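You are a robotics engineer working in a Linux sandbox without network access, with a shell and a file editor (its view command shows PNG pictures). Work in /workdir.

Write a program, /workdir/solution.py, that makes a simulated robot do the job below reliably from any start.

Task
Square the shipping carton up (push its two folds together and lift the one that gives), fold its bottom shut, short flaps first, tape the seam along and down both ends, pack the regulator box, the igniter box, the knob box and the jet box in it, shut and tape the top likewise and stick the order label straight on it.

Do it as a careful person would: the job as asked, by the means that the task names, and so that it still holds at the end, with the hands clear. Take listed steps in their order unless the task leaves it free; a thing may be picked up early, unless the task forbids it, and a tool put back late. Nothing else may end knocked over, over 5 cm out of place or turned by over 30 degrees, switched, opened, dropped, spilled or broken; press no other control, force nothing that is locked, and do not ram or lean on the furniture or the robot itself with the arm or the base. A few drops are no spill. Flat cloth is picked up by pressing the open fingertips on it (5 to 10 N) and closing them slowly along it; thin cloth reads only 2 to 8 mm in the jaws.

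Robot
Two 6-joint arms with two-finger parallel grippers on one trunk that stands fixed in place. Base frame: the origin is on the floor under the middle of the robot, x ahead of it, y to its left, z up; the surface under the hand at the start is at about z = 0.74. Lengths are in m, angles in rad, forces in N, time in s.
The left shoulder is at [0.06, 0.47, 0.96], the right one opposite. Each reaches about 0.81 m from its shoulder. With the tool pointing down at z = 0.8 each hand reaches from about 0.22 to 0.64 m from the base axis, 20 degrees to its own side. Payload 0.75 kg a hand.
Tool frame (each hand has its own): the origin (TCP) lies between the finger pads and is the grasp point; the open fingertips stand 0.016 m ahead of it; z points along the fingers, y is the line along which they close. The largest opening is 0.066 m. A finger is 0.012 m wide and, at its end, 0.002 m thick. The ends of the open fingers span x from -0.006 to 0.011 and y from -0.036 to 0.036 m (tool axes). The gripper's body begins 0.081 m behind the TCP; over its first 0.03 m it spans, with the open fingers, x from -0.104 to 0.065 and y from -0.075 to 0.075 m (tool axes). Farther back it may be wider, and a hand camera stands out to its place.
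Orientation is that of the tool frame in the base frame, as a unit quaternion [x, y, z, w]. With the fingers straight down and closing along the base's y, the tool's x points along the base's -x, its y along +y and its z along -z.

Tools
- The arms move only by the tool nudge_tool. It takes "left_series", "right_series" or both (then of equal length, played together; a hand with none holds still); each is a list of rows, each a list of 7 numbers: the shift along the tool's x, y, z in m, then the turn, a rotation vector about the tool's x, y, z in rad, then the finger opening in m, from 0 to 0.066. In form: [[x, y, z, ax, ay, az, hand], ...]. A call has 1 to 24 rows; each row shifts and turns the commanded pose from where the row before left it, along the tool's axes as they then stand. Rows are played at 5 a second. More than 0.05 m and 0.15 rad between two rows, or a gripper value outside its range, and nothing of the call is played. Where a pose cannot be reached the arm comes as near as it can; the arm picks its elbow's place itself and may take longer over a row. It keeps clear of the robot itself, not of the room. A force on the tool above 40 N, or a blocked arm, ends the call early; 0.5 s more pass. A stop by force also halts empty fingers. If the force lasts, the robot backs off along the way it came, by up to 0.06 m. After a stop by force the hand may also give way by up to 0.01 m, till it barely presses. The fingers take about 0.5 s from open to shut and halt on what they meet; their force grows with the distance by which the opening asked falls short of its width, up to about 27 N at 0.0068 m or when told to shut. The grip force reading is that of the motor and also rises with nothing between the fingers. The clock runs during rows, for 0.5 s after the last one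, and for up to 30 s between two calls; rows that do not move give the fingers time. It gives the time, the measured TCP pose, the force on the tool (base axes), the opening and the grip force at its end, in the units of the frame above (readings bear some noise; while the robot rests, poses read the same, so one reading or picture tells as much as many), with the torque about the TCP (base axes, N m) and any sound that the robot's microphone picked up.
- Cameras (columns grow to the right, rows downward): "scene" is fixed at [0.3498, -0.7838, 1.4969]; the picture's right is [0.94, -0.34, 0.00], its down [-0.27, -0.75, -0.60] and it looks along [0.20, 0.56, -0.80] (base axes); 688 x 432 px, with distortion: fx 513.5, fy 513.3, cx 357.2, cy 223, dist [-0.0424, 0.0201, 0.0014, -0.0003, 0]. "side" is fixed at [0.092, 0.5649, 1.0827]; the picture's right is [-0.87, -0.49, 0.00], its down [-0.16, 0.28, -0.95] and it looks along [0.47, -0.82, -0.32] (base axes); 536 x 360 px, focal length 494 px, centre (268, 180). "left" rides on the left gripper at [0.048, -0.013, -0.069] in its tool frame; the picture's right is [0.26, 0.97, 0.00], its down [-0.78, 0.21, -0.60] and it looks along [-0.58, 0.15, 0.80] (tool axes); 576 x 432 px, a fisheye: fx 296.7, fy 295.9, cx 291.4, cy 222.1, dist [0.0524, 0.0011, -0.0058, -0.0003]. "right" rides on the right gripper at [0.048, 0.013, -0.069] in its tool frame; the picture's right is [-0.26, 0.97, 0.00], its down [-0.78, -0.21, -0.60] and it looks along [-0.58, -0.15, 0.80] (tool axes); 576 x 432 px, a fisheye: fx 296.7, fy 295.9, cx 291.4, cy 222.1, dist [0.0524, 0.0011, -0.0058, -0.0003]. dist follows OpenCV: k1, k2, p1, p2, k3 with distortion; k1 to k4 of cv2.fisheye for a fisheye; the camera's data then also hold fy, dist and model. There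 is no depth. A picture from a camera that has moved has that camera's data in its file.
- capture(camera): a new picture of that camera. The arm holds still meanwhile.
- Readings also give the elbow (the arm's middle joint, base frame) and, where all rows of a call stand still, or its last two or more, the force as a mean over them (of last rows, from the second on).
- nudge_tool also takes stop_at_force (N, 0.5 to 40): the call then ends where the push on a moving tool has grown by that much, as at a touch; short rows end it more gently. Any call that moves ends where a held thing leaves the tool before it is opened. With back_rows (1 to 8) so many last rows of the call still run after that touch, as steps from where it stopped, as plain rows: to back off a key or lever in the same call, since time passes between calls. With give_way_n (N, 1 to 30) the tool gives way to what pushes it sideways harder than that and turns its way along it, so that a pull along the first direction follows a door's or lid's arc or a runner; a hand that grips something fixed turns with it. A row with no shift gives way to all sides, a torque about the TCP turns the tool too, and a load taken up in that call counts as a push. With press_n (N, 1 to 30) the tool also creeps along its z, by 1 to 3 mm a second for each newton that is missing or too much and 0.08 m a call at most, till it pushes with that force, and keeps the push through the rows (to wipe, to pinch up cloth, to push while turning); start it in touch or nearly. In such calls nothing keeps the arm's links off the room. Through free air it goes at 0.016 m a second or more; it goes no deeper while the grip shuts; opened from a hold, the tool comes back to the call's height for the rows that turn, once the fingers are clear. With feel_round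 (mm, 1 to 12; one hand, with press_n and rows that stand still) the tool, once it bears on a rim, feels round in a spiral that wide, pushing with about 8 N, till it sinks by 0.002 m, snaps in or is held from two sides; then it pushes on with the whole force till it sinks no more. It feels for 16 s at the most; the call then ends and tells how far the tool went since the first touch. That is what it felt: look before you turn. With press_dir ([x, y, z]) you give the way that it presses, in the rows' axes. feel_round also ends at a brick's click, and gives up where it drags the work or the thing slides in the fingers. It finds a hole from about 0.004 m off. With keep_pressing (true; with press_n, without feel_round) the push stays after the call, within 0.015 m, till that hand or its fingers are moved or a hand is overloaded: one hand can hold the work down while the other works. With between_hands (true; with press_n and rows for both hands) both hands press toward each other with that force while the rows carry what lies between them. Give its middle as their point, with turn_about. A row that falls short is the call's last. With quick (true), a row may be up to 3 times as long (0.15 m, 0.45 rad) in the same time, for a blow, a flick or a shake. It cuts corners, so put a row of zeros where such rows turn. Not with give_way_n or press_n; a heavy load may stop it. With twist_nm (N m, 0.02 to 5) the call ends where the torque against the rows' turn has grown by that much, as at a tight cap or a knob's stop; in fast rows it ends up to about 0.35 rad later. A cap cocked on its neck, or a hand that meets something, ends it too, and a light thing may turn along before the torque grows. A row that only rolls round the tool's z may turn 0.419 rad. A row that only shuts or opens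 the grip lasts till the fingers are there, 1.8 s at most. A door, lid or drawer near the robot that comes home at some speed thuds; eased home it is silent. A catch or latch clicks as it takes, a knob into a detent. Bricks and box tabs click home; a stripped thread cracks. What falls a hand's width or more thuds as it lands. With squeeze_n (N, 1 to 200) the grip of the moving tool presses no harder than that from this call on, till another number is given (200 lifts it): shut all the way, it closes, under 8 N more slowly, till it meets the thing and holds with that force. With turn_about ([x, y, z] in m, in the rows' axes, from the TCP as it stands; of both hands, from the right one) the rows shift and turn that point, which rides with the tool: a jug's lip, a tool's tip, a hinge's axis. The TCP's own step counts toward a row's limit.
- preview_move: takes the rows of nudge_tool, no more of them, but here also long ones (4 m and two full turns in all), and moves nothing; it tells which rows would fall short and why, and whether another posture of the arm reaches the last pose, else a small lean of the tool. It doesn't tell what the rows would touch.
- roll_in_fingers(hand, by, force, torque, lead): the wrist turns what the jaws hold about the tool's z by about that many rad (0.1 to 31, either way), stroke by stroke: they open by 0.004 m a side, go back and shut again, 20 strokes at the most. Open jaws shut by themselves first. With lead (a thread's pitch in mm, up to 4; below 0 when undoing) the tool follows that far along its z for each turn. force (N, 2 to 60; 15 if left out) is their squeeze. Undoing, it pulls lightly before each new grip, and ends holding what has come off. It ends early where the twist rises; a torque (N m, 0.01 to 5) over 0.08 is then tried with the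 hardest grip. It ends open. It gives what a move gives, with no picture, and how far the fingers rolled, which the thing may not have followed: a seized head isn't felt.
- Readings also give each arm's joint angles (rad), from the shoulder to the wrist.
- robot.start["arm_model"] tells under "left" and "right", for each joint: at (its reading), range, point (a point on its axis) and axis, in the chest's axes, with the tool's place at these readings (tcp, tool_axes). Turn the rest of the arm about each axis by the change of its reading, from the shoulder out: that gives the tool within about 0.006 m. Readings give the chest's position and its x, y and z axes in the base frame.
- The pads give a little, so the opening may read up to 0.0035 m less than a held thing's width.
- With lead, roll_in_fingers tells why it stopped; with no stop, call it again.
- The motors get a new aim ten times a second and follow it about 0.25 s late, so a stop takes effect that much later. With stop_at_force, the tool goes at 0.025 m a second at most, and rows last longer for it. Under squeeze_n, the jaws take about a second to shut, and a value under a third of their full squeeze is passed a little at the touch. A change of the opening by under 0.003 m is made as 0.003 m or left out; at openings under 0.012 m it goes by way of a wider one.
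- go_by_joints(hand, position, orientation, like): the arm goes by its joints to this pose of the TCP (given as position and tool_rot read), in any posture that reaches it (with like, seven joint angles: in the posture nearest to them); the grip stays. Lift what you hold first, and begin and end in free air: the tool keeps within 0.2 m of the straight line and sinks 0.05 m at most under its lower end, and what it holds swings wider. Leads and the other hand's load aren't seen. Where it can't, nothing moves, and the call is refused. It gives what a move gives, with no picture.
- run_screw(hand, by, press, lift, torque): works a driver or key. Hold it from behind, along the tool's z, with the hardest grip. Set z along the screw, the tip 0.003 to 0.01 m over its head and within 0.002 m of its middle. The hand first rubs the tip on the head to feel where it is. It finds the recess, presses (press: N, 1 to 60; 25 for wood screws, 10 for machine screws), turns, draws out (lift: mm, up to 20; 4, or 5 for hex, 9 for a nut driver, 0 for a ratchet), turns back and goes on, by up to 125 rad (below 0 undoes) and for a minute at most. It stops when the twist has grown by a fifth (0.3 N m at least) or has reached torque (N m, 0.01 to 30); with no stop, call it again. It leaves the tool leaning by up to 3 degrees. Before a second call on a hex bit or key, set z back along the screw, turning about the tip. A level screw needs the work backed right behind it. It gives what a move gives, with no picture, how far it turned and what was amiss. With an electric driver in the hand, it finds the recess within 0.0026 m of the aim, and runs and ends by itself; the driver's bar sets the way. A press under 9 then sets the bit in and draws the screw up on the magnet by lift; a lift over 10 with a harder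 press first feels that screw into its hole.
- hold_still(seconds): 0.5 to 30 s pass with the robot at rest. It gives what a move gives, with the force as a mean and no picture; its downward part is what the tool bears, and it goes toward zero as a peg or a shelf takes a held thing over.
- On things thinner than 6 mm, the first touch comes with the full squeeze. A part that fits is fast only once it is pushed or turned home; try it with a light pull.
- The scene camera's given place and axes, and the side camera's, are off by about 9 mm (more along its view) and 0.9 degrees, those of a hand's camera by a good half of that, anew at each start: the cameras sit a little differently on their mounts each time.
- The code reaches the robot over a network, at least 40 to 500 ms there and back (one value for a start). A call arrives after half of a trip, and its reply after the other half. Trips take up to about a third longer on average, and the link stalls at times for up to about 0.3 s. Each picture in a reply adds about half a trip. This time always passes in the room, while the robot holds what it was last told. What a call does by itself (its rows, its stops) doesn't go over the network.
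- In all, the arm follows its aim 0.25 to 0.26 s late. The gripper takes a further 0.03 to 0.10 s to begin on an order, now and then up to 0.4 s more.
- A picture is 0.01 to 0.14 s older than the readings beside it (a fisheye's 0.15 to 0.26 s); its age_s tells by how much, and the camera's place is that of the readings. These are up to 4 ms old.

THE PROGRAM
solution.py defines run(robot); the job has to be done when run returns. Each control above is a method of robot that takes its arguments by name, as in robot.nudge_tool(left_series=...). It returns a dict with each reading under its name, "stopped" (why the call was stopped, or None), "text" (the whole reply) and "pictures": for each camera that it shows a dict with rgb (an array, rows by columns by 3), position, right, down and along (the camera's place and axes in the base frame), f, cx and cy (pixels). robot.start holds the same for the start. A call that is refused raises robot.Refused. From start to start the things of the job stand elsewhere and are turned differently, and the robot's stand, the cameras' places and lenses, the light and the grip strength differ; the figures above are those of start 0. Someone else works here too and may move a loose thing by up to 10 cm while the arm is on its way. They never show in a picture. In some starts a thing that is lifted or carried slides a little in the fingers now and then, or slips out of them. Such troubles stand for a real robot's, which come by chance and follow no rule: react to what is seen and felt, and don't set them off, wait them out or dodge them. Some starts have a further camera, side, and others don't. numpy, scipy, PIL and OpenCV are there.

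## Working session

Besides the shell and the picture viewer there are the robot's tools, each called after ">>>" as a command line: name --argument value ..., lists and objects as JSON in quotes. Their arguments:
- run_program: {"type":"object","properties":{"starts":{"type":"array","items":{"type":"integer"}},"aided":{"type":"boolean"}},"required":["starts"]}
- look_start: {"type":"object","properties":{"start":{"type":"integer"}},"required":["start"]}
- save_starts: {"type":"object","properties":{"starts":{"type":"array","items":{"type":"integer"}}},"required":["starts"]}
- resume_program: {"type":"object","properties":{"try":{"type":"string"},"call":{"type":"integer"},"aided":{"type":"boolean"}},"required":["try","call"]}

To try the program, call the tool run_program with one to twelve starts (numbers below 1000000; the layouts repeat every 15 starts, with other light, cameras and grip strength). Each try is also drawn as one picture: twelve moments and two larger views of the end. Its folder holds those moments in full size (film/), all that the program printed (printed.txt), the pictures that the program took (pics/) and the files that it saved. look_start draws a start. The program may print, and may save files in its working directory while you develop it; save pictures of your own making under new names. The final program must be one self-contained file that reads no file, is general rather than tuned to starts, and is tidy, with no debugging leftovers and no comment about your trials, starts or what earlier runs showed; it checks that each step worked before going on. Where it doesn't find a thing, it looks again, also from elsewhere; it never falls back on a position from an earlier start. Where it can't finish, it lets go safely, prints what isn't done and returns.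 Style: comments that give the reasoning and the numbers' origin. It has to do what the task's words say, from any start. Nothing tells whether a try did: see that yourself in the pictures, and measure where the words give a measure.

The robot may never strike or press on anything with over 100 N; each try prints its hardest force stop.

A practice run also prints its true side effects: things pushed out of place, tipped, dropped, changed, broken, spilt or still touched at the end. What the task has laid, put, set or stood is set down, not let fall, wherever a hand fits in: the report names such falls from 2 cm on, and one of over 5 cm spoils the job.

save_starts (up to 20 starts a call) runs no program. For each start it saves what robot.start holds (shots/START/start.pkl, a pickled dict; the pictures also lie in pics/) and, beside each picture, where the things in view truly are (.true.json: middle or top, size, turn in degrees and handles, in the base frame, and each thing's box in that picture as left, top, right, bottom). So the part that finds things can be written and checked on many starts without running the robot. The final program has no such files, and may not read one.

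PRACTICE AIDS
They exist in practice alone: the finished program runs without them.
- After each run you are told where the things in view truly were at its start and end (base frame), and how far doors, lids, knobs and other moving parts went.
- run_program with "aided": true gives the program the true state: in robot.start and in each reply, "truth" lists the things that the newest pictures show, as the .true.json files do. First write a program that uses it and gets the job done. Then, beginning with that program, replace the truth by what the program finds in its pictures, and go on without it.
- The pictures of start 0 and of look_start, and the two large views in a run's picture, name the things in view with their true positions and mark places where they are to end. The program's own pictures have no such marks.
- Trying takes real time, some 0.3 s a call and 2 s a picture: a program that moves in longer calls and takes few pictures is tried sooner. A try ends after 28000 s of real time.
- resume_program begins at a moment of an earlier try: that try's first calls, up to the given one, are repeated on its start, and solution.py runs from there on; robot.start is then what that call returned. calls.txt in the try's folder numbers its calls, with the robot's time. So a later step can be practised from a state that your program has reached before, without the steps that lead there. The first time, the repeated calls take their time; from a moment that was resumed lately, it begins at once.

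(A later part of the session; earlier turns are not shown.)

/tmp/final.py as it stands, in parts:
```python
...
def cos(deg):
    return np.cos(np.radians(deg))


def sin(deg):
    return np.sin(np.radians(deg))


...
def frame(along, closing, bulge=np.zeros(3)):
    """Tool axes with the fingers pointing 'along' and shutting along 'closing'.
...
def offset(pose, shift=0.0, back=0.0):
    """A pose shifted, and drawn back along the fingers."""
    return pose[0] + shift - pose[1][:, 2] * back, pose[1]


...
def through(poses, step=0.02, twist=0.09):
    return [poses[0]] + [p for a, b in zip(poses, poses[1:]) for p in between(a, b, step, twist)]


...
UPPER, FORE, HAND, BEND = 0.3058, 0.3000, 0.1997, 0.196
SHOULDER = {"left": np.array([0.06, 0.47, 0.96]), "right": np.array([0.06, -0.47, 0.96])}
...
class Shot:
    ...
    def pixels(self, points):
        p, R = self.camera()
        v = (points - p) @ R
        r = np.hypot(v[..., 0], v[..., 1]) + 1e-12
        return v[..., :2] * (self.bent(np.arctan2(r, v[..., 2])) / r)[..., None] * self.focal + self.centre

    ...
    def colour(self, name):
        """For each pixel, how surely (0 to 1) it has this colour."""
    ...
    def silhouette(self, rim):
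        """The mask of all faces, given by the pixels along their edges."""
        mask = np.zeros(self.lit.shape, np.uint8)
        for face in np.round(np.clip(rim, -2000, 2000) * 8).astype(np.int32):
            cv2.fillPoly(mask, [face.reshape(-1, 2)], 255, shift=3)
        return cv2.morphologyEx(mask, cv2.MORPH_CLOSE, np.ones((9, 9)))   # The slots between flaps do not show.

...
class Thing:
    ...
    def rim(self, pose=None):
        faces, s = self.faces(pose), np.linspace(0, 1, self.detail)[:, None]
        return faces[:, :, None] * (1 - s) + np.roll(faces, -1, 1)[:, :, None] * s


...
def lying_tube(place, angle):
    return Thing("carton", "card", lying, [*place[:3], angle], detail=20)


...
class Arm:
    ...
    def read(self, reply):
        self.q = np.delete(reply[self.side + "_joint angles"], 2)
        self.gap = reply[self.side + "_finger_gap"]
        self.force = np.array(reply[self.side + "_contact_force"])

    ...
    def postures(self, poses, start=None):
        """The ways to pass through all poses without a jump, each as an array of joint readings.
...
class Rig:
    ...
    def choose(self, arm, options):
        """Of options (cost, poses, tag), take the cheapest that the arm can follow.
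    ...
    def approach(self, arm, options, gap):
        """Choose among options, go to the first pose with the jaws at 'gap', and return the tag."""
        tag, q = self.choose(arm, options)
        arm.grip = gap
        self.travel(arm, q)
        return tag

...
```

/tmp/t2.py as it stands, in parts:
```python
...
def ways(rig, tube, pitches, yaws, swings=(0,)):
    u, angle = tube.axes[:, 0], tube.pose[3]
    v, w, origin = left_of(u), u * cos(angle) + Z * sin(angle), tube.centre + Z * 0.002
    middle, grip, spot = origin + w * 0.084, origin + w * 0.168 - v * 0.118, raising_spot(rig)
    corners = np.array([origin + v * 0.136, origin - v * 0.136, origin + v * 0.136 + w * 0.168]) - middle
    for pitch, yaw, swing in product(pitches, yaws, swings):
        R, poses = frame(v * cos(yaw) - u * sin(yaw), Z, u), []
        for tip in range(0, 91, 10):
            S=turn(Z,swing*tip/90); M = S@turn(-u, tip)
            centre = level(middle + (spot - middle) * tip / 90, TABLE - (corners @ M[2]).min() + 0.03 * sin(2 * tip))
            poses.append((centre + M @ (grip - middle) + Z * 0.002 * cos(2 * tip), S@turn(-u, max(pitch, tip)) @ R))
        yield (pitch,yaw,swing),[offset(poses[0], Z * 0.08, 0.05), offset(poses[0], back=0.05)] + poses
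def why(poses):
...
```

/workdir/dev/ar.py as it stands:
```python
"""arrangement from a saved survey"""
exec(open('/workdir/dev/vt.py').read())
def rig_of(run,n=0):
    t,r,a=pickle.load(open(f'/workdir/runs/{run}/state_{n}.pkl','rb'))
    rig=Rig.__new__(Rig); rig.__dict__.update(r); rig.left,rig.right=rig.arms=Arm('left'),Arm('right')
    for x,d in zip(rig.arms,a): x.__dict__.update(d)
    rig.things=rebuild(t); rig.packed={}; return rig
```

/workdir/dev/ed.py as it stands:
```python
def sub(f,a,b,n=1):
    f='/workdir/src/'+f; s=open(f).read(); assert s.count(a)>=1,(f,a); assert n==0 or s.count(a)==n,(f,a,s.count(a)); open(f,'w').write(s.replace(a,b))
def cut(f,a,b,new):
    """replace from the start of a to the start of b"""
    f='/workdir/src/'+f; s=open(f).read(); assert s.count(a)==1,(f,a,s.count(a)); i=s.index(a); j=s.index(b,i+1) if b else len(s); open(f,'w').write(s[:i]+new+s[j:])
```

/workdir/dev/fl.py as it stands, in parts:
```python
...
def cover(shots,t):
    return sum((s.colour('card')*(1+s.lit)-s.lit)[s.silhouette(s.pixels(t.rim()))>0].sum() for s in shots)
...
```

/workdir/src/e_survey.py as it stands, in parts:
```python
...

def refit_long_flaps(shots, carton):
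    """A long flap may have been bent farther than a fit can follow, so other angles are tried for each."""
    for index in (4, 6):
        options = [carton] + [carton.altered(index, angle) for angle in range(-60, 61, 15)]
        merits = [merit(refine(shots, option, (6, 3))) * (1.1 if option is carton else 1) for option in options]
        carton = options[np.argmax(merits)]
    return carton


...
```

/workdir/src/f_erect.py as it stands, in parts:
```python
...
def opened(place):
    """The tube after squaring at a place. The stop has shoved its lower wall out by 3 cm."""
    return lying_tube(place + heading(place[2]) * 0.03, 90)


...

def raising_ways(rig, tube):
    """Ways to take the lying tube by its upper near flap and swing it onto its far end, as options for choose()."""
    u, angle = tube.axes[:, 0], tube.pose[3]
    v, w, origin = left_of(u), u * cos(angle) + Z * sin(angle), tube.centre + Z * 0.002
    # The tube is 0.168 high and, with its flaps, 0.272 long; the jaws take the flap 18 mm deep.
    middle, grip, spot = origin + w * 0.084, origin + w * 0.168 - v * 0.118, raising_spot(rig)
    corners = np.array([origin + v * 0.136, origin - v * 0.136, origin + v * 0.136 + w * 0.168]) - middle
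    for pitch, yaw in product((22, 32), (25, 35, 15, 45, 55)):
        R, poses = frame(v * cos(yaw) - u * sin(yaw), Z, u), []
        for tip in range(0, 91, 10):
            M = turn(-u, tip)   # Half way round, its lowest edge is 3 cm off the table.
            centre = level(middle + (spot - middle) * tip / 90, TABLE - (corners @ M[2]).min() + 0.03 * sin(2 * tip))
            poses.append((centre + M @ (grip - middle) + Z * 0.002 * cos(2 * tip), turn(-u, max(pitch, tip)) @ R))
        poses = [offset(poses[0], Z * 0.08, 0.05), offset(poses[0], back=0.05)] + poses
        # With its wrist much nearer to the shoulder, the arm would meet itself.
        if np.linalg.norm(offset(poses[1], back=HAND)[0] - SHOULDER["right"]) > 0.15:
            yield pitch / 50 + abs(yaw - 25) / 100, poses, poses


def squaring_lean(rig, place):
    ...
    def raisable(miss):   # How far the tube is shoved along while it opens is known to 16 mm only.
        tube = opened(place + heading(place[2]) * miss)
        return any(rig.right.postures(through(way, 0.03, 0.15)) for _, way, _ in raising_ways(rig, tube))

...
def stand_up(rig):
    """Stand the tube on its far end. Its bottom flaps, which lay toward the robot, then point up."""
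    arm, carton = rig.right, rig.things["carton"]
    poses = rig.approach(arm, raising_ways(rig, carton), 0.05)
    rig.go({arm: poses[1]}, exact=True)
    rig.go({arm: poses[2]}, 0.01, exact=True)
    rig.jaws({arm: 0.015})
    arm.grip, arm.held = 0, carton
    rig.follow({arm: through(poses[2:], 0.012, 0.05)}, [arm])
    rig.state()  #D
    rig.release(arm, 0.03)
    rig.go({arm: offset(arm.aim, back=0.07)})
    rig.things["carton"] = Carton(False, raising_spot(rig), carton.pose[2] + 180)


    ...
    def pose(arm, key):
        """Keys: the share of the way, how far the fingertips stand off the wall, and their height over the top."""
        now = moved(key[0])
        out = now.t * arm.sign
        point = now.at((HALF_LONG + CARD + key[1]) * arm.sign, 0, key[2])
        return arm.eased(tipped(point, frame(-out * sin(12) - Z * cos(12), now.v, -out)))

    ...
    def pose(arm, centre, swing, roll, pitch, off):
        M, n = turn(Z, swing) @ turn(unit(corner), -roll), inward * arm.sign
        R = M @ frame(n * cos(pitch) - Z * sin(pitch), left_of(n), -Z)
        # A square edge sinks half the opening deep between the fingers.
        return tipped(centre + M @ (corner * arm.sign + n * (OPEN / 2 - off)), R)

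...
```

```bash
cd /workdir; python3 - <<'EOF'
exec(open('/workdir/dev/ed.py').read())
sub('e_survey.py','''def refit_long_flaps(shots, carton):
    """A long flap may have been bent farther than a fit can follow, so other angles are tried for each."""
''','''def cover(shots, carton):
    """How much card its outline takes in. Other colours count little against it, as sheen pales the card's inside."""
    return sum((shot.colour("card") - 0.2 * shot.lit)[shot.silhouette(shot.pixels(carton.rim())) > 0].sum()
               for shot in shots)


def refit_long_flaps(shots, carton):
    """A long flap may have been bent farther than a fit can follow, so other angles are tried for each.
    Edge-on it fits at many, so it is believed to be bent farther only if that takes in 100 more pixels of card."""
''')
sub('e_survey.py','''        carton = options[np.argmax(merits)]
    return carton
''','''        best = options[np.argmax(merits)]
        if abs(best.pose[index]) < abs(carton.pose[index]) or cover(shots, best) > cover(shots, carton) + 100:
            carton = best
    return carton
''')
EOF
cat > /tmp/t4.py <<'EOF'
exec(open('/tmp/t2.py').read().split("if __name__")[0])
def ok(poses):
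    return np.linalg.norm(offset(poses[1], back=HAND)[0] - SHOULDER["right"]) > 0.15 and bool(arm.postures(through(poses,0.03,0.15)))
for h in (-102,-98,-94,-90,-84,-76):
    print('heading',h)
    for y in np.arange(-0.26,-0.03,0.04):
        row=''
        for x in np.arange(0.37,0.54,0.02):
            t=lying_tube((x,y,h),93)
            c='.'
            for tag,a in (('#',((22,32),(25,35,15,45,55),(0,))),('s',((22,32),(25,35,45,55),(12,))),('S',((22,32),(25,35,45,55),(24,))),('n',((22,32),(25,35,45,55),(-12,))),('y',((22,32),(65,),(0,)))):
                if any(ok(p) for k,p in ways(rig,t,*a)): c=tag; break
            row+=c
        print(round(y,2),row,flush=True)
EOF
time python3 /tmp/t4.py
```

```text
heading -102
-0.26 .....####
-0.22 ..sssy###
-0.18 S...sssyy
-0.14 .SS..nsss
-0.1 #..SSSSnn
-0.06 .##..SSSS
heading -98
-0.26 ....S####
-0.22 ...######
-0.18 .syyy####
-0.14 n.sssyy##
-0.1 S.n.sssyy
-0.06 .SS.n.sss
heading -94
-0.26 ....y####
-0.22 ..Sy#####
-0.18 ..#y#####
-0.14 .yy######
-0.1 ss.yy####
-0.06 ..s.yyy##
heading -90
-0.26 ...y#####
-0.22 ...y#####
-0.18 .Sn######
-0.14 #yS######
-0.1 .##yS####
-0.06 ..y#yy###
heading -84
-0.26 ..y######
-0.22 ..y######
-0.18 .y#######
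-0.14 y########
-0.1 n########
-0.06 SSn######
heading -76
-0.26 y########
-0.22 yy#######
-0.18 y########
-0.14 #########
-0.1 #########
-0.06 #########
real	0m15.085s
user	0m15.246s
sys	0m0.028s
```

```bash
cd /workdir; sed -e 's|S=turn(Z,swing\*tip/90)|S=turn(Z,swing*sin(2*tip))|' /tmp/t2.py > /tmp/t2b.py; cat > /tmp/t4.py <<'EOF'
exec(open('/tmp/t2b.py').read().split("if __name__")[0])
def ok(poses):
    return np.linalg.norm(offset(poses[1], back=HAND)[0] - SHOULDER["right"]) > 0.15 and bool(arm.postures(through(poses,0.03,0.15)))
A=(22,32),(25,35,15,45,55)
for h in (-102,-98,-94,-90,-84):
    print('heading',h)
    for y in np.arange(-0.26,-0.03,0.04):
        row=''
        for x in np.arange(0.37,0.54,0.02):
            t=lying_tube((x,y,h),93)
            c='.'
            for tag,a in (('#',(*A,(0,))),('s',(*A,(10,))),('n',(*A,(-10,))),('S',(*A,(20,))),('N',(*A,(-20,))),('p',((12,42),A[1],(0,)))):
                if any(ok(p) for k,p in ways(rig,t,*a)): c=tag; break
            row+=c
        print(round(y,2),row,flush=True)
for k,p in ways(rig,lying_tube((0.43,-0.17,-96),93),(22,),(25,45,55),(0,10,-10)): print(k,why(p))
EOF
time python3 /tmp/t4.py; grep -n "RANGE" src/a_head.py
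```

```text
heading -102
-0.26 S...p####
-0.22 .S..pn###
-0.18 s..S..ppn
-0.14 ..s..S..p
-0.1 #...ss.SS
-0.06 .##..ssss
heading -98
-0.26 ....p####
-0.22 ...######
-0.18 S..np####
-0.14 .SS..np##
-0.1 s..S...nn
-0.06 .ss..SS..
heading -94
-0.26 ...Sp####
-0.22 ..sp#####
-0.18 ..#p#####
-0.14 n..######
-0.1 S.n..####
-0.06 .S..nnp##
heading -90
-0.26 ...p#####
-0.22 .SSp#####
-0.18 ssp######
-0.14 #.s######
-0.1 .##ps####
-0.06 n..#pp###
heading -84
-0.26 ..p######
-0.22 ..p######
-0.18 Sp#######
-0.14 p########
-0.1 p########
-0.06 spp######
(22, 25, 0) j13/24:[ 1.  -0.1  2.1 -1.1  0.6 -3. ] j18/24:[ 0.8  0.1  1.6  3.  -0.8 -0.8]
(22, 25, 10) j12/24:[ 1.  -0.2  2.2 -1.5  0.4 -2.8] j16/24:[ 0.8 -0.1  1.8  3.  -0.6 -0.9]
(22, 25, -10) j14/24:[ 1.1 -0.   1.9 -1.   0.8 -3. ] j19/24:[ 0.8  0.1  1.5  3.  -0.9 -0.6]
(22, 45, 0) j13/24:[ 0.8 -0.2  2.2 -2.3  0.1 -1.9] j13/24:[ 0.8 -0.2  2.2  0.9 -0.1  1.2]
(22, 45, 10) j9/24:[ 0.9 -0.1  2.5 -3.   0.6 -1.4] j12/24:[ 0.8 -0.2  2.3 -0.7 -0.2  2.6]
(22, 45, -10) j14/24:[ 0.9 -0.1  2.1 -1.2  0.3 -2.9] j16/24:[ 0.8 -0.1  2.   2.9 -0.3 -0.6]
(22, 55, 0) j13/24:[ 0.7 -0.2  2.3 -0.9 -0.3  2.9]
(22, 55, 10) j12/24:[ 0.6 -0.2  2.3 -1.  -0.5  2.8]
(22, 55, -10) j14/24:[ 0.8 -0.2  2.2  0.1 -0.1  2.1]
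125:RANGE = np.array([[-3.054, 3.054], [-1.815, 1.222], [0.035, 3.106], [-3.054, 3.054], [-1.833, 2.199], [-3.054, 3.054]])
156:    return [q for q in found if np.all((q > RANGE[:, 0]) & (q < RANGE[:, 1]))]
real	0m23.686s
user	0m23.863s
sys	0m0.024s
```

```bash
cd /workdir; cat > /tmp/t4.py <<'EOF'
exec(open('/tmp/t2.py').read().split("if __name__")[0])
def ok(poses):
    return np.linalg.norm(offset(poses[1], back=HAND)[0] - SHOULDER["right"]) > 0.15 and bool(arm.postures(through(poses,0.03,0.15)))
def flip(P): return [(p,R*[-1,-1,1]) for p,R in P]
A=(22,32),(25,35,15,45,55)
for h in (-102,-98,-94,-90,-84):
    print('heading',h)
    for y in np.arange(-0.26,-0.03,0.04):
        row=''
        for x in np.arange(0.37,0.54,0.02):
            t=lying_tube((x,y,h),93)
            c='.'
            if any(ok(p) for k,p in ways(rig,t,*A)): c='#'
            else:
              for tag,a in (('1',((22,32),(15,))),('2',((22,32),(25,))),('0',((22,32),(5,))),('3',((22,32),(35,)))):
                if any(ok(flip(p)) for k,p in ways(rig,t,*a)): c=tag; break
            row+=c
        print(round(y,2),row,flush=True)
EOF
time python3 /tmp/t4.py; sed -n 1,173p src/a_head.py
```

```text
heading -102
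-0.26 11111####
-0.22 111111###
-0.18 111111111
-0.14 111111111
-0.1 #11111111
-0.06 1##111111
heading -98
-0.26 11111####
-0.22 111######
-0.18 11111####
-0.14 1111111##
-0.1 111111111
-0.06 111111111
heading -94
-0.26 11111####
-0.22 1111#####
-0.18 11#1#####
-0.14 111######
-0.1 11111####
-0.06 1111111##
heading -90
-0.26 1111#####
-0.22 1111#####
-0.18 111######
-0.14 #11######
-0.1 1##11####
-0.06 111#11###
heading -84
-0.26 ...######
-0.22 111######
-0.18 11#######
-0.14 1########
-0.1 1########
-0.06 111######
"""Erect a shipping carton, tape its bottom, pack four boxes, tape its top and label it.

The hand cameras first find the things, and the arms are calibrated on those same pictures.
JOB, at the end of the file, then lists the steps, each with a look that checks it.

Lengths are in m. Angles are in degrees wherever a helper such as heading() or
turn() takes them; joint angles and rotation vectors are in rad.
"""
import copy
import re
from contextlib import suppress
from functools import partial
from itertools import product

import cv2
import numpy as np
from scipy.spatial.transform import Rotation
import pickle, glob, time, os, sys  #D
np.set_printoptions(precision=3, suppress=True, linewidth=200)  #D
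LOG = []  #D
def log(*a):  #D
    if not LOG: LOG.append(open('log.txt', 'w'))  #D
    print(*a, file=LOG[0], flush=True)  #D

X, Y, Z = np.eye(3)
TABLE = 0.74   # height of the work surface, from the robot's description


class Trouble(Exception):
    """A step cannot be done or did not work."""


# ---------------------------------------------------------------- geometry

def unit(v):
    return np.asarray(v, float) / np.linalg.norm(v)


def cos(deg):
    return np.cos(np.radians(deg))


def sin(deg):
    return np.sin(np.radians(deg))


def heading(deg):
    return np.array([cos(deg), sin(deg), 0.0])


def bearing(v):
    return np.degrees(np.arctan2(v[1], v[0]))


def wrap(deg, period=360):
    return (deg + period / 2) % period - period / 2


def level(p, z=0.0):
    return np.array([p[0], p[1], z])


def left_of(v):
    return np.array([-v[1], v[0], 0.0])


def rot(w):
    return cv2.Rodrigues(np.asarray(w, float))[0]


def turn(axis, deg):
    return rot(axis * np.radians(deg))


def rotvec(R):
    return Rotation.from_matrix(R).as_rotvec()


def frame(along, closing, bulge=np.zeros(3)):
    """Tool axes with the fingers pointing 'along' and shutting along 'closing'.
    With 'bulge', the hand's bulky side (the depth camera, on its -x) is turned that way."""
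    z = unit(along)
    y = unit(closing - z * (closing @ z))
    if np.cross(y, z) @ bulge > 0:
        y = -y
    return np.column_stack([np.cross(y, z), y, z])


def tipped(point, R, gap=0.0, side=np.zeros(3)):
    """Tool pose that puts the fingertips (16 mm ahead of the TCP) at a point.
    With open jaws and a 'side', it is the tip of the finger on that side."""
    return point - R @ [0, np.sign(R[:, 1] @ side) * gap / 2, 0.016], R


def offset(pose, shift=0.0, back=0.0):
    """A pose shifted, and drawn back along the fingers."""
    return pose[0] + shift - pose[1][:, 2] * back, pose[1]


def between(a, b, step=0.02, twist=0.09, count=None):
    """Evenly spaced poses after pose a, up to pose b."""
    w = rotvec(a[1].T @ b[1])
    count = count or int(max(1, np.ceil(np.linalg.norm(b[0] - a[0]) / step), np.ceil(np.linalg.norm(w) / twist)))
    return [(a[0] + (b[0] - a[0]) * s, a[1] @ rot(w * s)) for s in np.arange(1, count + 1) / count]


def through(poses, step=0.02, twist=0.09):
    return [poses[0]] + [p for a, b in zip(poses, poses[1:]) for p in between(a, b, step, twist)]


def cuboid(low, high):
    """The six faces of a box, as corners (6, 4, 3)."""
    corners = np.array([[(low, high)[i >> k & 1][k] for k in range(3)] for i in range(8)], float)
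    return corners[[[0, 1, 3, 2], [4, 5, 7, 6], [0, 1, 5, 4], [2, 3, 7, 6], [0, 2, 6, 4], [1, 3, 7, 5]]]


# -------------------------------------------------------------- kinematics
# Link lengths, the upper arm's bend and the joint ranges are those of
# robot.start["arm_model"]. The third of the seven joint readings never moves
# and is left out; the left arm mirrors the right one.

UPPER, FORE, HAND, BEND = 0.3058, 0.3000, 0.1997, 0.196
SHOULDER = {"left": np.array([0.06, 0.47, 0.96]), "right": np.array([0.06, -0.47, 0.96])}
MIRROR = {"left": np.array([-1, 1, 1, -1, 1, -1.0]), "right": np.ones(6)}
RANGE = np.array([[-3.054, 3.054], [-1.815, 1.222], [0.035, 3.106], [-3.054, 3.054], [-1.833, 2.199], [-3.054, 3.054]])
FLANGE = np.column_stack([-Z, Y, X])


def links(side, q):
    """Elbow, wrist, TCP and tool axes at joint angles q."""
    q = q * MIRROR[side]
    R = rot(Z * q[0])
    elbow = SHOULDER[side] + R @ rot(Y * (q[1] + BEND))[:, 2] * UPPER
    R = R @ rot(Y * (q[1] + q[2] - np.pi / 2))
    wrist = elbow + R[:, 0] * FORE
    R = R @ rot(X * q[3]) @ rot(Y * q[4]) @ rot(X * q[5])
    return elbow, wrist, wrist + R[:, 0] * HAND, R @ FLANGE


def forward(side, q):
    return links(side, q)[2:]


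def inverse(side, pose):
    """The elbow-up postures that reach a pose: none, or one for each way the wrist can bend."""
    w = pose[0] - pose[1][:, 2] * HAND - SHOULDER[side]
    d = np.linalg.norm(w)
    if not 0.1 < d < UPPER + FORE - 0.001:
        return []
    q1 = np.arctan2(w[1], w[0])
    q2 = np.arccos(w[2] / d) - np.arccos((UPPER**2 + d * d - FORE**2) / (2 * UPPER * d)) - BEND
    q3 = np.pi + BEND - np.arccos((UPPER**2 + FORE**2 - d * d) / (2 * UPPER * FORE))
    M = (rot(Z * q1) @ rot(Y * (q2 + q3 - np.pi / 2))).T @ pose[1] @ FLANGE.T
    found = [np.array([q1, q2, q3, np.arctan2(s * M[1, 0], -s * M[2, 0]), s * np.arccos(np.clip(M[0, 0], -1, 1)),
                       np.arctan2(s * M[0, 1], s * M[0, 2])]) * MIRROR[side] for s in (1, -1)]
    return [q for q in found if np.all((q > RANGE[:, 0]) & (q < RANGE[:, 1]))]


def nearest(side, pose, q):
    return min(inverse(side, pose), key=lambda k: np.abs(k - q).sum(), default=None)


def advance(side, q, pose, splits=4):
    """The posture in which the hand arrives at a pose by the straight way from posture q.
    None if a joint would have to jump: if halving the way does not bring its step under 0.5 rad."""
    end = nearest(side, pose, q)
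    if end is None or np.abs(end - q).max() < 0.5:
        return end
    if splits:
        q = advance(side, q, between(forward(side, q), pose, count=2)[0], splits - 1)
        return None if q is None else advance(side, q, pose, splits - 1)
    return None

real	0m7.805s
user	0m7.944s
sys	0m0.040s
```

```bash
cd /workdir; python3 - <<'EOF'
exec(open('/workdir/dev/ed.py').read())
sub('f_erect.py','''def raising_ways(rig, tube):
    """Ways to take the lying tube by its upper near flap and swing it onto its far end, as options for choose()."""
''','''def raising_ways(rig, tube, side):
    """Ways to take the lying tube by its upper near flap and swing it onto its far end, as options for choose().
    The hand's bulk is on the right (side 1) or on the left (-1)."""
''')
sub('f_erect.py','R, poses = frame(v * cos(yaw) - u * sin(yaw), Z, u), []','R, poses = frame(v * cos(yaw) - u * sin(yaw), Z, u * side), []')
sub('f_erect.py','yield pitch / 50 + abs(yaw - 25) / 100, poses, poses','yield pitch / 50 + abs(yaw - 25) / 100 + (side < 0) / 2, poses, poses')
sub('f_erect.py','for _, way, _ in raising_ways(rig, tube))','for _, way, _ in raising_ways(rig, tube, 1))')
sub('f_erect.py','''    poses = rig.approach(arm, raising_ways(rig, carton), 0.05)
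''','''    # The hand's other roll is in reserve for a tube that has turned while it opened.
    poses = rig.approach(arm, [*raising_ways(rig, carton, 1), *raising_ways(rig, carton, -1)], 0.05)
''')
EOF
cat > /tmp/force.py <<'EOF'
_rw = raising_ways  #D
def raising_ways(rig, tube, side):  #D
    for c, a, b in _rw(rig, tube, side): yield c + 5 * (side > 0), a, b  #D
EOF
dev/cfg None 4 /tmp/force.py; grep -n "left the tool" src/*.py | cut -c1-160; sed -n 1,120p src/g_flaps.py
```

```text
src/d_motion.py:196:                slid = "left the tool" in stop and not any(arm.held for arm in self.arms)
src/d_motion.py:199:                    if "left the tool" in stop and f"{arm.side} hand" in stop:
# ------------------------------------------------------------ folding flaps
# A flap bent to an angle comes back to about 0.7 of it less 19 degrees. The empty carton slides
# at a touch, so opposite flaps are always folded together, the left hand taking those at +t and +v.

def short_flap_pose(carton, arm, angle, radius, roll, across=0.0):
    """The hand with its outer fingertip behind its short flap, 'radius' from the hinge."""
    out = carton.t * arm.sign
    point = carton.at(0.119 * arm.sign, across * arm.sign, -0.005) + (Z * cos(angle) - out * sin(angle)) * radius
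    return arm.eased(tipped(point, frame(-out * sin(roll) - Z * cos(roll), out, carton.v), arm.grip, out))


def long_flap_axes(carton, arm, roll, lean):
    """The hands lean apart along the seam, and by 'roll' away from it."""
    out, side = carton.v * arm.sign, carton.t * arm.sign
    return frame(-out * sin(roll) - (Z * cos(lean) + side * sin(lean)) * cos(roll), out, -side)


def long_flap_pose(carton, arm, angle, radius, roll=10, lean=35, stagger=1):
    """The hand with its outer fingertip behind its long flap, 'radius' from the hinge.
    Staggered along the seam by 6 cm, the hands can pass each other."""
    out, hinge = carton.v * arm.sign, carton.at(stagger * (0.03 * arm.sign - 0.018), 0.087 * arm.sign, -0.002)
    point = hinge + (Z * cos(angle) - out * sin(angle)) * radius
    return arm.eased(tipped(point, long_flap_axes(carton, arm, roll, lean), arm.grip, out))


def sweep(rig, arms, pose, first, last):
    """Lead hands through pose(arm, angle) from one angle to another."""
    angles = np.linspace(first, last, int(abs(last - first) / 4) + 2)
    rig.follow({arm: [pose(arm, angle) for angle in angles] for arm in arms}, arms)
    rig.state(last)  #D


def hover(rig, arms, pose, angles, gap):
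    """Bring hands down to the first of their poses, in postures that reach them all."""
    for arm in arms:
        arm.grip = gap
        poses = [pose(arm, angle) for angle in angles]
        rig.approach(arm, [(0, [arm.eased(offset(poses[0], Z * 0.06))] + poses, None)], gap)
    rig.go({arm: pose(arm, angles[0]) for arm in arms}, exact=True)


def fold_short_flaps(rig):
    """Fold both short flaps in. Going down between the long flaps they square the tube;
    where it is askew, they are pushed nearer to its sharp corners, which helps."""
    carton = rig.things["carton"]
    last = {rig.left: 120, rig.right: 100 if carton.upright else 120}   # The goods lie under the right one.

    def pose(arm, angle):
        angle = min(angle, last[arm])
        return short_flap_pose(carton, arm, angle, np.interp(angle, (90, 120), (0.066, 0.04)),
                               np.interp(angle, (80, 125), (30, 15)), (carton.pose[3] - 90) * 0.001)

    hover(rig, rig.arms, pose, range(-12, 121, 11), 0.04)
    sweep(rig, rig.arms, pose, -10, 50)
    sweep(rig, rig.arms, pose, 50, 120)
    sweep(rig, rig.arms, pose, 120, 45)
    rig.go({arm: arm.eased(offset(arm.aim, Z * 0.05)) for arm in rig.arms})
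    carton.pose[[3, 5, 7]] = 90, 0.7 * last[rig.left] - 19, 0.7 * last[rig.right] - 19


def crease_short_flaps(rig, arms):
    """Pinch short flaps back against the inside of their walls. They then stay down by themselves."""
    carton = rig.things["carton"]

    def pose(arm, depth):
        out = carton.t * arm.sign
        point = carton.at(0.132 * arm.sign, -0.015, -0.005 - depth)
        return arm.eased(tipped(point, frame(-out * sin(5) - Z * cos(5), out, carton.v), arm.grip, out))

    hover(rig, arms, pose, (-0.045, 0.035), 0.064)
    # One finger goes down outside the wall; the other pushes the flap down and draws it back, to about 160 degrees.
    for gap, depth in [(gap, 0.035) for gap in (0.064, 0.045, 0.03, 0.02, 0.014, 0.064)] + [(0.064, -0.09)]:
        for arm in arms:
            arm.grip = gap
        rig.go({arm: pose(arm, depth) for arm in arms}, 0.002 if gap < 0.064 else 0.006, arms)
        rig.state(gap)  #D
    carton.pose[[6 - arm.sign for arm in arms]] = 87


def shut_short_flaps(rig):
    fold_short_flaps(rig)
    crease_short_flaps(rig, [rig.left] if rig.things["carton"].upright else rig.arms)


def short_flaps_in(rig):
    """Seen from its end of the carton, a short flap that has stayed up fills the gap between the long ones."""
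    carton = rig.things["carton"]
    folded = carton.altered([5, 7], (87, 51 if carton.upright else 87))
    carton, _ = examine(rig, folded)
    for arm in rig.arms:
        index = 6 - arm.sign
        shot = rig.view(arm, carton.at(0.27 * arm.sign, -0.02, 0.09), carton.at(0.1 * arm.sign, 0, 0.02))
        down, up = (shot.silhouette(shot.pixels(carton.altered(index, a).rim())) for a in (folded.pose[index], 5))
        share = shot.colour("card")[up > down].sum() / ((up > down).sum() + 100)
        log("   flap", index, round(share, 2), (up > down).sum())  #D
        carton.pose[index] = 5 if share > 0.5 else folded.pose[index]
    return carton.pose[[5, 7]].min() > 30


def splay_long_flaps(rig):
    """Bend the long flaps outward, to make room for the hand that packs. Pushes in one line do not turn the carton."""
    carton = rig.things["carton"]

    def pose(arm, angle):
        return long_flap_pose(carton, arm, angle, 0.062, 0, 25, 0)

    hover(rig, rig.arms, pose, range(14, -60, -12), 0)
    sweep(rig, rig.arms, pose, 14, -58)
    sweep(rig, rig.arms, pose, -58, -5)
    rig.shift({arm: Z * 0.08 for arm in rig.arms})
    carton.pose[[4, 6]] = -22   # to which they come back from 58 degrees


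def long_flaps_out(rig):
    carton = rig.things["carton"]
    return examine(rig, carton.altered([4, 6], -22), carton.altered([4, 6], 0))[0].pose[[4, 6]].max() < -10


def fold_long_flaps(rig):
    """Fold the long flaps over the short ones, and leave the left hand holding both down."""
```

>>> run_program --starts '[1000,1009,1003,1005]' --aided true

```text
start 1000: the program ran to its end; ended at 562 s after 230 calls; force stops 0; side effects: none; picture: runs/116_start1000/film.png
truly, at the start (base frame, m): shipping carton middle [0.448, -0.143, 0.742], turned -92.0 degrees; regulator box middle [0.369, 0.103, 0.759], turned -36.0 degrees; shipping carton inside top [0.403, -0.141, 0.828], turned -92.0 degrees; igniter box middle [0.41, 0.286, 0.755], turned -32.0 degrees; knob box middle [0.475, 0.046, 0.759], turned 136.0 degrees; jet box middle [0.562, 0.074, 0.753], turned 86.0 degrees; order label middle [0.537, 0.233, 0.815], turned -107.0 degrees; shipping carton left bottom flap middle [0.359, -0.105, 0.749], turned to 0.0 degrees (shut 90.0, open 0.0); shipping carton front bottom flap middle [0.354, -0.14, 0.742], turned to 0.0 degrees (shut 90.0, open 0.0); shipping carton left wall middle [0.449, -0.108, 0.749], turned to 2.0 degrees (shut 90.0, open 0.0); shipping carton back bottom flap middle [0.348, -0.309, 0.752], turned to 0.0 degrees (shut 90.0, open 0.0); label feeder middle [0.562, 0.226, 0.777], turned -107.0 degrees; shipping carton back wall middle [0.442, -0.313, 0.752], turned to 178.0 degrees (shut 90.0, open 0.0); shipping carton left top flap middle [0.539, -0.111, 0.749], turned to 0.0 degrees (shut 90.0, open 0.0); shipping carton right bottom flap middle [0.351, -0.345, 0.745], turned to -0.0 degrees (shut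 90.0, open 0.0); shipping carton front top flap middle [0.542, -0.146, 0.742], turned to 0.0 degrees (shut 90.0, open 0.0)
truly, at the end (base frame, m): shipping carton middle [0.341, -0.148, 0.876], turned -38.0 degrees; regulator box middle [0.329, 0.332, 0.759], turned -90.0 degrees; shipping carton inside top [0.395, -0.08, 0.921], turned -38.0 degrees; igniter box middle [0.41, 0.286, 0.755], turned -32.0 degrees; knob box middle [0.317, 0.242, 0.759], turned -90.0 degrees; jet box middle [0.437, 0.197, 0.753], turned 151.0 degrees; order label middle [0.537, 0.233, 0.815], turned -107.0 degrees; rack post middle [0.489, 0.493, 0.806], turned -90.0 degrees; rack post middle [0.489, 0.443, 0.806], turned -90.0 degrees; shipping carton front bottom flap middle [0.342, -0.147, 0.97], turned to 1.4 degrees (shut 90.0, open 0.0); shipping carton right bottom flap middle [0.496, -0.161, 0.966], turned to 0.0 degrees (shut 90.0, open 0.0); brass thumb nut middle [0.36, 0.493, 0.761], turned -90.0 degrees; brass thumb nut middle [0.416, 0.493, 0.761], turned -90.0 degrees; brass thumb nut middle [0.304, 0.493, 0.761], turned -90.0 degrees; red tape gun middle [0.474, -0.508, 0.769], turned 0.0 degrees
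truly, parts that move: shipping carton left bottom flap turns from 90 (shut) to 0 (open) degrees: 0 at the start, 0 to 0.4 on the way, 0.3 at the end; shipping carton front bottom flap turns from 90 (shut) to 0 (open) degrees: 0 at the start, -2.5 to 1.9 on the way, 1.4 at the end; shipping carton left wall turns from 90 (shut) to 0 (open) degrees: 2 at the start, 2 to 135 on the way, 84.8 at the end; shipping carton back bottom flap turns from 90 (shut) to 0 (open) degrees: 0 at the start, -0.3 to 3.9 on the way, 0.4 at the end; shipping carton back wall turns from 90 (shut) to 0 (open) degrees: 178 at the start, 45 to 178 on the way, 95.2 at the end; shipping carton left top flap turns from 90 (shut) to 0 (open) degrees: 0 at the start, -0.2 to 0 on the way, -0.2 at the end; shipping carton right bottom flap turns from 90 (shut) to 0 (open) degrees: -0 at the start, -0 to -0 on the way, 0 at the end; shipping carton front top flap turns from 90 (shut) to 0 (open) degrees: 0 at the start, 0 to 1.3 on the way, 0.7 at the end
Mishap in 'square the carton': stopped in row 6 (right hand): the arm was blocked (hand on something outside); the commanded pose is now the measured one
again: square the carton

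start 1009: the program ran to its end; ended at 324 s after 136 calls; force stops 0; side effects: none; picture: runs/116_start1009/film.png
truly, at the start (base frame, m): shipping carton middle [0.504, -0.134, 0.742], turned -90.0 degrees; regulator box middle [0.425, 0.059, 0.759], turned 41.0 degrees; shipping carton inside top [0.459, -0.134, 0.828], turned -90.0 degrees; igniter box middle [0.354, 0.223, 0.755], turned -17.0 degrees; knob box middle [0.532, 0.149, 0.759], turned 177.0 degrees; jet box middle [0.513, 0.256, 0.753], turned 31.0 degrees; order label middle [0.624, 0.142, 0.815], turned -90.0 degrees; shipping carton left bottom flap middle [0.414, -0.098, 0.749], turned to 0.0 degrees (shut 90.0, open 0.0); shipping carton front bottom flap middle [0.41, -0.134, 0.742], turned to 0.0 degrees (shut 90.0, open 0.0); shipping carton left wall middle [0.504, -0.098, 0.749], turned to 2.0 degrees (shut 90.0, open 0.0); shipping carton back bottom flap middle [0.41, -0.303, 0.752], turned to 0.0 degrees (shut 90.0, open 0.0); shipping carton right bottom flap middle [0.414, -0.339, 0.745], turned to -0.0 degrees (shut 90.0, open 0.0); shipping carton left top flap middle [0.594, -0.098, 0.749], turned to 0.0 degrees (shut 90.0, open 0.0); shipping carton back wall middle [0.504, -0.303, 0.752], turned to 178.0 degrees (shut 90.0, open 0.0); rack post middle [0.539, 0.443, 0.806], turned -90.0 degrees; shipping carton front top flap middle [0.598, -0.134, 0.742], turned to 0.0 degrees (shut 90.0, open 0.0)
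truly, at the end (base frame, m): shipping carton middle [0.334, -0.15, 0.876], turned -38.0 degrees; regulator box middle [0.437, 0.197, 0.759], turned 151.0 degrees; shipping carton inside top [0.387, -0.081, 0.921], turned -38.0 degrees; igniter box middle [0.354, 0.223, 0.755], turned -17.0 degrees; knob box middle [0.532, 0.149, 0.759], turned 177.0 degrees; jet box middle [0.513, 0.256, 0.753], turned 31.0 degrees; order label middle [0.624, 0.142, 0.815], turned -90.0 degrees; shipping carton front bottom flap middle [0.333, -0.15, 0.97], turned to -1.4 degrees (shut 90.0, open 0.0); rack post middle [0.539, 0.493, 0.806], turned -90.0 degrees; shipping carton right bottom flap middle [0.485, -0.158, 0.966], turned to -0.0 degrees (shut 90.0, open 0.0); brass thumb nut middle [0.354, 0.493, 0.761], turned -90.0 degrees; rack post middle [0.539, 0.443, 0.806], turned -90.0 degrees; brass thumb nut middle [0.41, 0.493, 0.761], turned -90.0 degrees; brass thumb nut middle [0.466, 0.493, 0.761], turned -90.0 degrees
truly, parts that move: shipping carton left bottom flap turns from 90 (shut) to 0 (open) degrees: 0 at the start, 0 to 0.4 on the way, 0.2 at the end; shipping carton front bottom flap turns from 90 (shut) to 0 (open) degrees: 0 at the start, -2.8 to 0.5 on the way, -1.4 at the end; shipping carton left wall turns from 90 (shut) to 0 (open) degrees: 2 at the start, 2 to 135 on the way, 88 at the end; shipping carton back bottom flap turns from 90 (shut) to 0 (open) degrees: 0 at the start, -0.4 to 3.2 on the way, -0.2 at the end; shipping carton right bottom flap turns from 90 (shut) to 0 (open) degrees: -0 at the start, -0 to -0 on the way, -0 at the end; shipping carton left top flap turns from 90 (shut) to 0 (open) degrees: 0 at the start, 0 to 0 on the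 way, 0 at the end; shipping carton back wall turns from 90 (shut) to 0 (open) degrees: 178 at the start, 45 to 178 on the way, 92 at the end; shipping carton front top flap turns from 90 (shut) to 0 (open) degrees: 0 at the start, 0 to 1.3 on the way, 0.3 at the end

start 1003: the program ran to its end; ended at 376 s after 165 calls; force stops 0; side effects: none; picture: runs/116_start1003/film.png
truly, at the start (base frame, m): shipping carton middle [0.497, -0.247, 0.742], turned -107.0 degrees; regulator box middle [0.402, -0.04, 0.759], turned -92.0 degrees; shipping carton inside top [0.454, -0.234, 0.828], turned -107.0 degrees; igniter box middle [0.379, 0.078, 0.755], turned 89.0 degrees; knob box middle [0.462, 0.196, 0.759], turned 114.0 degrees; jet box middle [0.562, 0.179, 0.753], turned 103.0 degrees; order label middle [0.575, 0.039, 0.815], turned -98.0 degrees; shipping carton left bottom flap middle [0.421, -0.188, 0.749], turned to 0.0 degrees (shut 90.0, open 0.0); shipping carton front bottom flap middle [0.407, -0.22, 0.742], turned to 0.0 degrees (shut 90.0, open 0.0); shipping carton left wall middle [0.507, -0.213, 0.749], turned to 2.0 degrees (shut 90.0, open 0.0); shipping carton back bottom flap middle [0.359, -0.383, 0.752], turned to 0.0 degrees (shut 90.0, open 0.0); label feeder middle [0.6, 0.036, 0.777], turned -98.0 degrees; shipping carton right bottom flap middle [0.353, -0.418, 0.745], turned to -0.0 degrees (shut 90.0, open 0.0); shipping carton back wall middle [0.449, -0.41, 0.752], turned to 178.0 degrees (shut 90.0, open 0.0); shipping carton left top flap middle [0.593, -0.239, 0.749], turned to 0.0 degrees (shut 90.0, open 0.0); shipping carton front top flap middle [0.587, -0.273, 0.742], turned to 0.0 degrees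 (shut 90.0, open 0.0)
truly, at the end (base frame, m): shipping carton middle [0.338, -0.155, 0.876], turned -39.0 degrees; regulator box middle [0.35, 0.159, 0.759], turned -90.0 degrees; shipping carton inside top [0.392, -0.087, 0.921], turned -39.0 degrees; igniter box middle [0.323, 0.233, 0.755], turned 90.0 degrees; knob box middle [0.462, 0.196, 0.759], turned 114.0 degrees; jet box middle [0.562, 0.179, 0.753], turned 103.0 degrees; order label middle [0.575, 0.039, 0.815], turned -98.0 degrees; shipping carton front bottom flap middle [0.338, -0.154, 0.97], turned to 0.8 degrees (shut 90.0, open 0.0); shipping carton right bottom flap middle [0.495, -0.172, 0.966], turned to 0.0 degrees (shut 90.0, open 0.0); rack post middle [0.489, 0.393, 0.806], turned -90.0 degrees; rack post middle [0.489, 0.343, 0.806], turned -90.0 degrees
truly, parts that move: shipping carton left bottom flap turns from 90 (shut) to 0 (open) degrees: 0 at the start, 0 to 0.3 on the way, 0.3 at the end; shipping carton front bottom flap turns from 90 (shut) to 0 (open) degrees: 0 at the start, -2.2 to 0.9 on the way, 0.8 at the end; shipping carton left wall turns from 90 (shut) to 0 (open) degrees: 2 at the start, 2 to 135 on the way, 82.2 at the end; shipping carton back bottom flap turns from 90 (shut) to 0 (open) degrees: 0 at the start, -0.2 to 3.8 on the way, 0.5 at the end; shipping carton right bottom flap turns from 90 (shut) to 0 (open) degrees: -0 at the start, -0 to -0 on the way, 0 at the end; shipping carton back wall turns from 90 (shut) to 0 (open) degrees: 178 at the start, 45 to 178 on the way, 97.8 at the end; shipping carton left top flap turns from 90 (shut) to 0 (open) degrees: 0 at the start, 0 to 0.9 on the way, 0.9 at the end; shipping carton front top flap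 turns from 90 (shut) to 0 (open) degrees: 0 at the start, 0 to 1.3 on the way, 0.3 at the end

start 1005: the program ran to its end; ended at 547 s after 229 calls; force stops 0; side effects: none; picture: runs/116_start1005/film.png
truly, at the start (base frame, m): regulator box middle [0.443, 0.027, 0.759], turned 161.0 degrees; shipping carton inside top [0.526, -0.256, 0.828], turned -93.0 degrees; igniter box middle [0.352, 0.095, 0.755], turned -6.0 degrees; knob box middle [0.566, -0.071, 0.759], turned -98.0 degrees; jet box middle [0.452, 0.194, 0.753], turned 140.0 degrees; order label middle [0.542, 0.068, 0.815], turned -92.0 degrees; label feeder middle [0.568, 0.068, 0.777], turned -92.0 degrees; shipping carton left bottom flap middle [0.482, -0.219, 0.749], turned to 0.0 degrees (shut 90.0, open 0.0); shipping carton front bottom flap middle [0.476, -0.254, 0.742], turned to 0.0 degrees (shut 90.0, open 0.0); shipping carton back bottom flap middle [0.467, -0.423, 0.752], turned to 0.0 degrees (shut 90.0, open 0.0); shipping carton left wall middle [0.572, -0.224, 0.749], turned to 2.0 degrees (shut 90.0, open 0.0); shipping carton right bottom flap middle [0.469, -0.459, 0.745], turned to -0.0 degrees (shut 90.0, open 0.0); rack post middle [0.539, 0.343, 0.806], turned -90.0 degrees; shipping carton back wall middle [0.561, -0.428, 0.752], turned to 178.0 degrees (shut 90.0, open 0.0); brass thumb nut middle [0.354, 0.393, 0.761], turned -90.0 degrees; parts board middle [0.449, 0.369, 0.753], turned -90.0 degrees
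truly, at the end (base frame, m): shipping carton middle [0.339, -0.152, 0.876], turned -37.0 degrees; regulator box middle [0.367, 0.213, 0.759], turned 120.0 degrees; shipping carton inside top [0.391, -0.083, 0.921], turned -37.0 degrees; igniter box middle [0.529, 0.246, 0.755], turned -91.0 degrees; knob box middle [0.606, 0.185, 0.759], turned -120.0 degrees; jet box middle [0.452, 0.194, 0.753], turned 140.0 degrees; order label middle [0.542, 0.068, 0.815], turned -92.0 degrees; shipping carton front bottom flap middle [0.34, -0.152, 0.97], turned to 1.0 degrees (shut 90.0, open 0.0); shipping carton right bottom flap middle [0.491, -0.158, 0.966], turned to 0.0 degrees (shut 90.0, open 0.0); rack post middle [0.539, 0.393, 0.806], turned -90.0 degrees; brass thumb nut middle [0.354, 0.393, 0.761], turned -90.0 degrees
truly, parts that move: shipping carton left bottom flap turns from 90 (shut) to 0 (open) degrees: 0 at the start, 0 to 0.4 on the way, 0.3 at the end; shipping carton front bottom flap turns from 90 (shut) to 0 (open) degrees: 0 at the start, -2.6 to 1 on the way, 1 at the end; shipping carton back bottom flap turns from 90 (shut) to 0 (open) degrees: 0 at the start, -4.5 to 0.3 on the way, -3 at the end; shipping carton left wall turns from 90 (shut) to 0 (open) degrees: 2 at the start, 2 to 135 on the way, 88.4 at the end; shipping carton right bottom flap turns from 90 (shut) to 0 (open) degrees: -0 at the start, -0 to -0 on the way, 0 at the end; shipping carton back wall turns from 90 (shut) to 0 (open) degrees: 178 at the start, 45 to 178 on the way, 91.6 at the end; shipping carton right wall turns from 90 (shut) to 0 (open) degrees: 2 at the start, 2 to 135 on the way, 88.4 at the end; shipping carton right top flap turns from 90 (shut) to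 0 (open) degrees: -0 at the start, -0 to -0 on the way, -0 at the end
```

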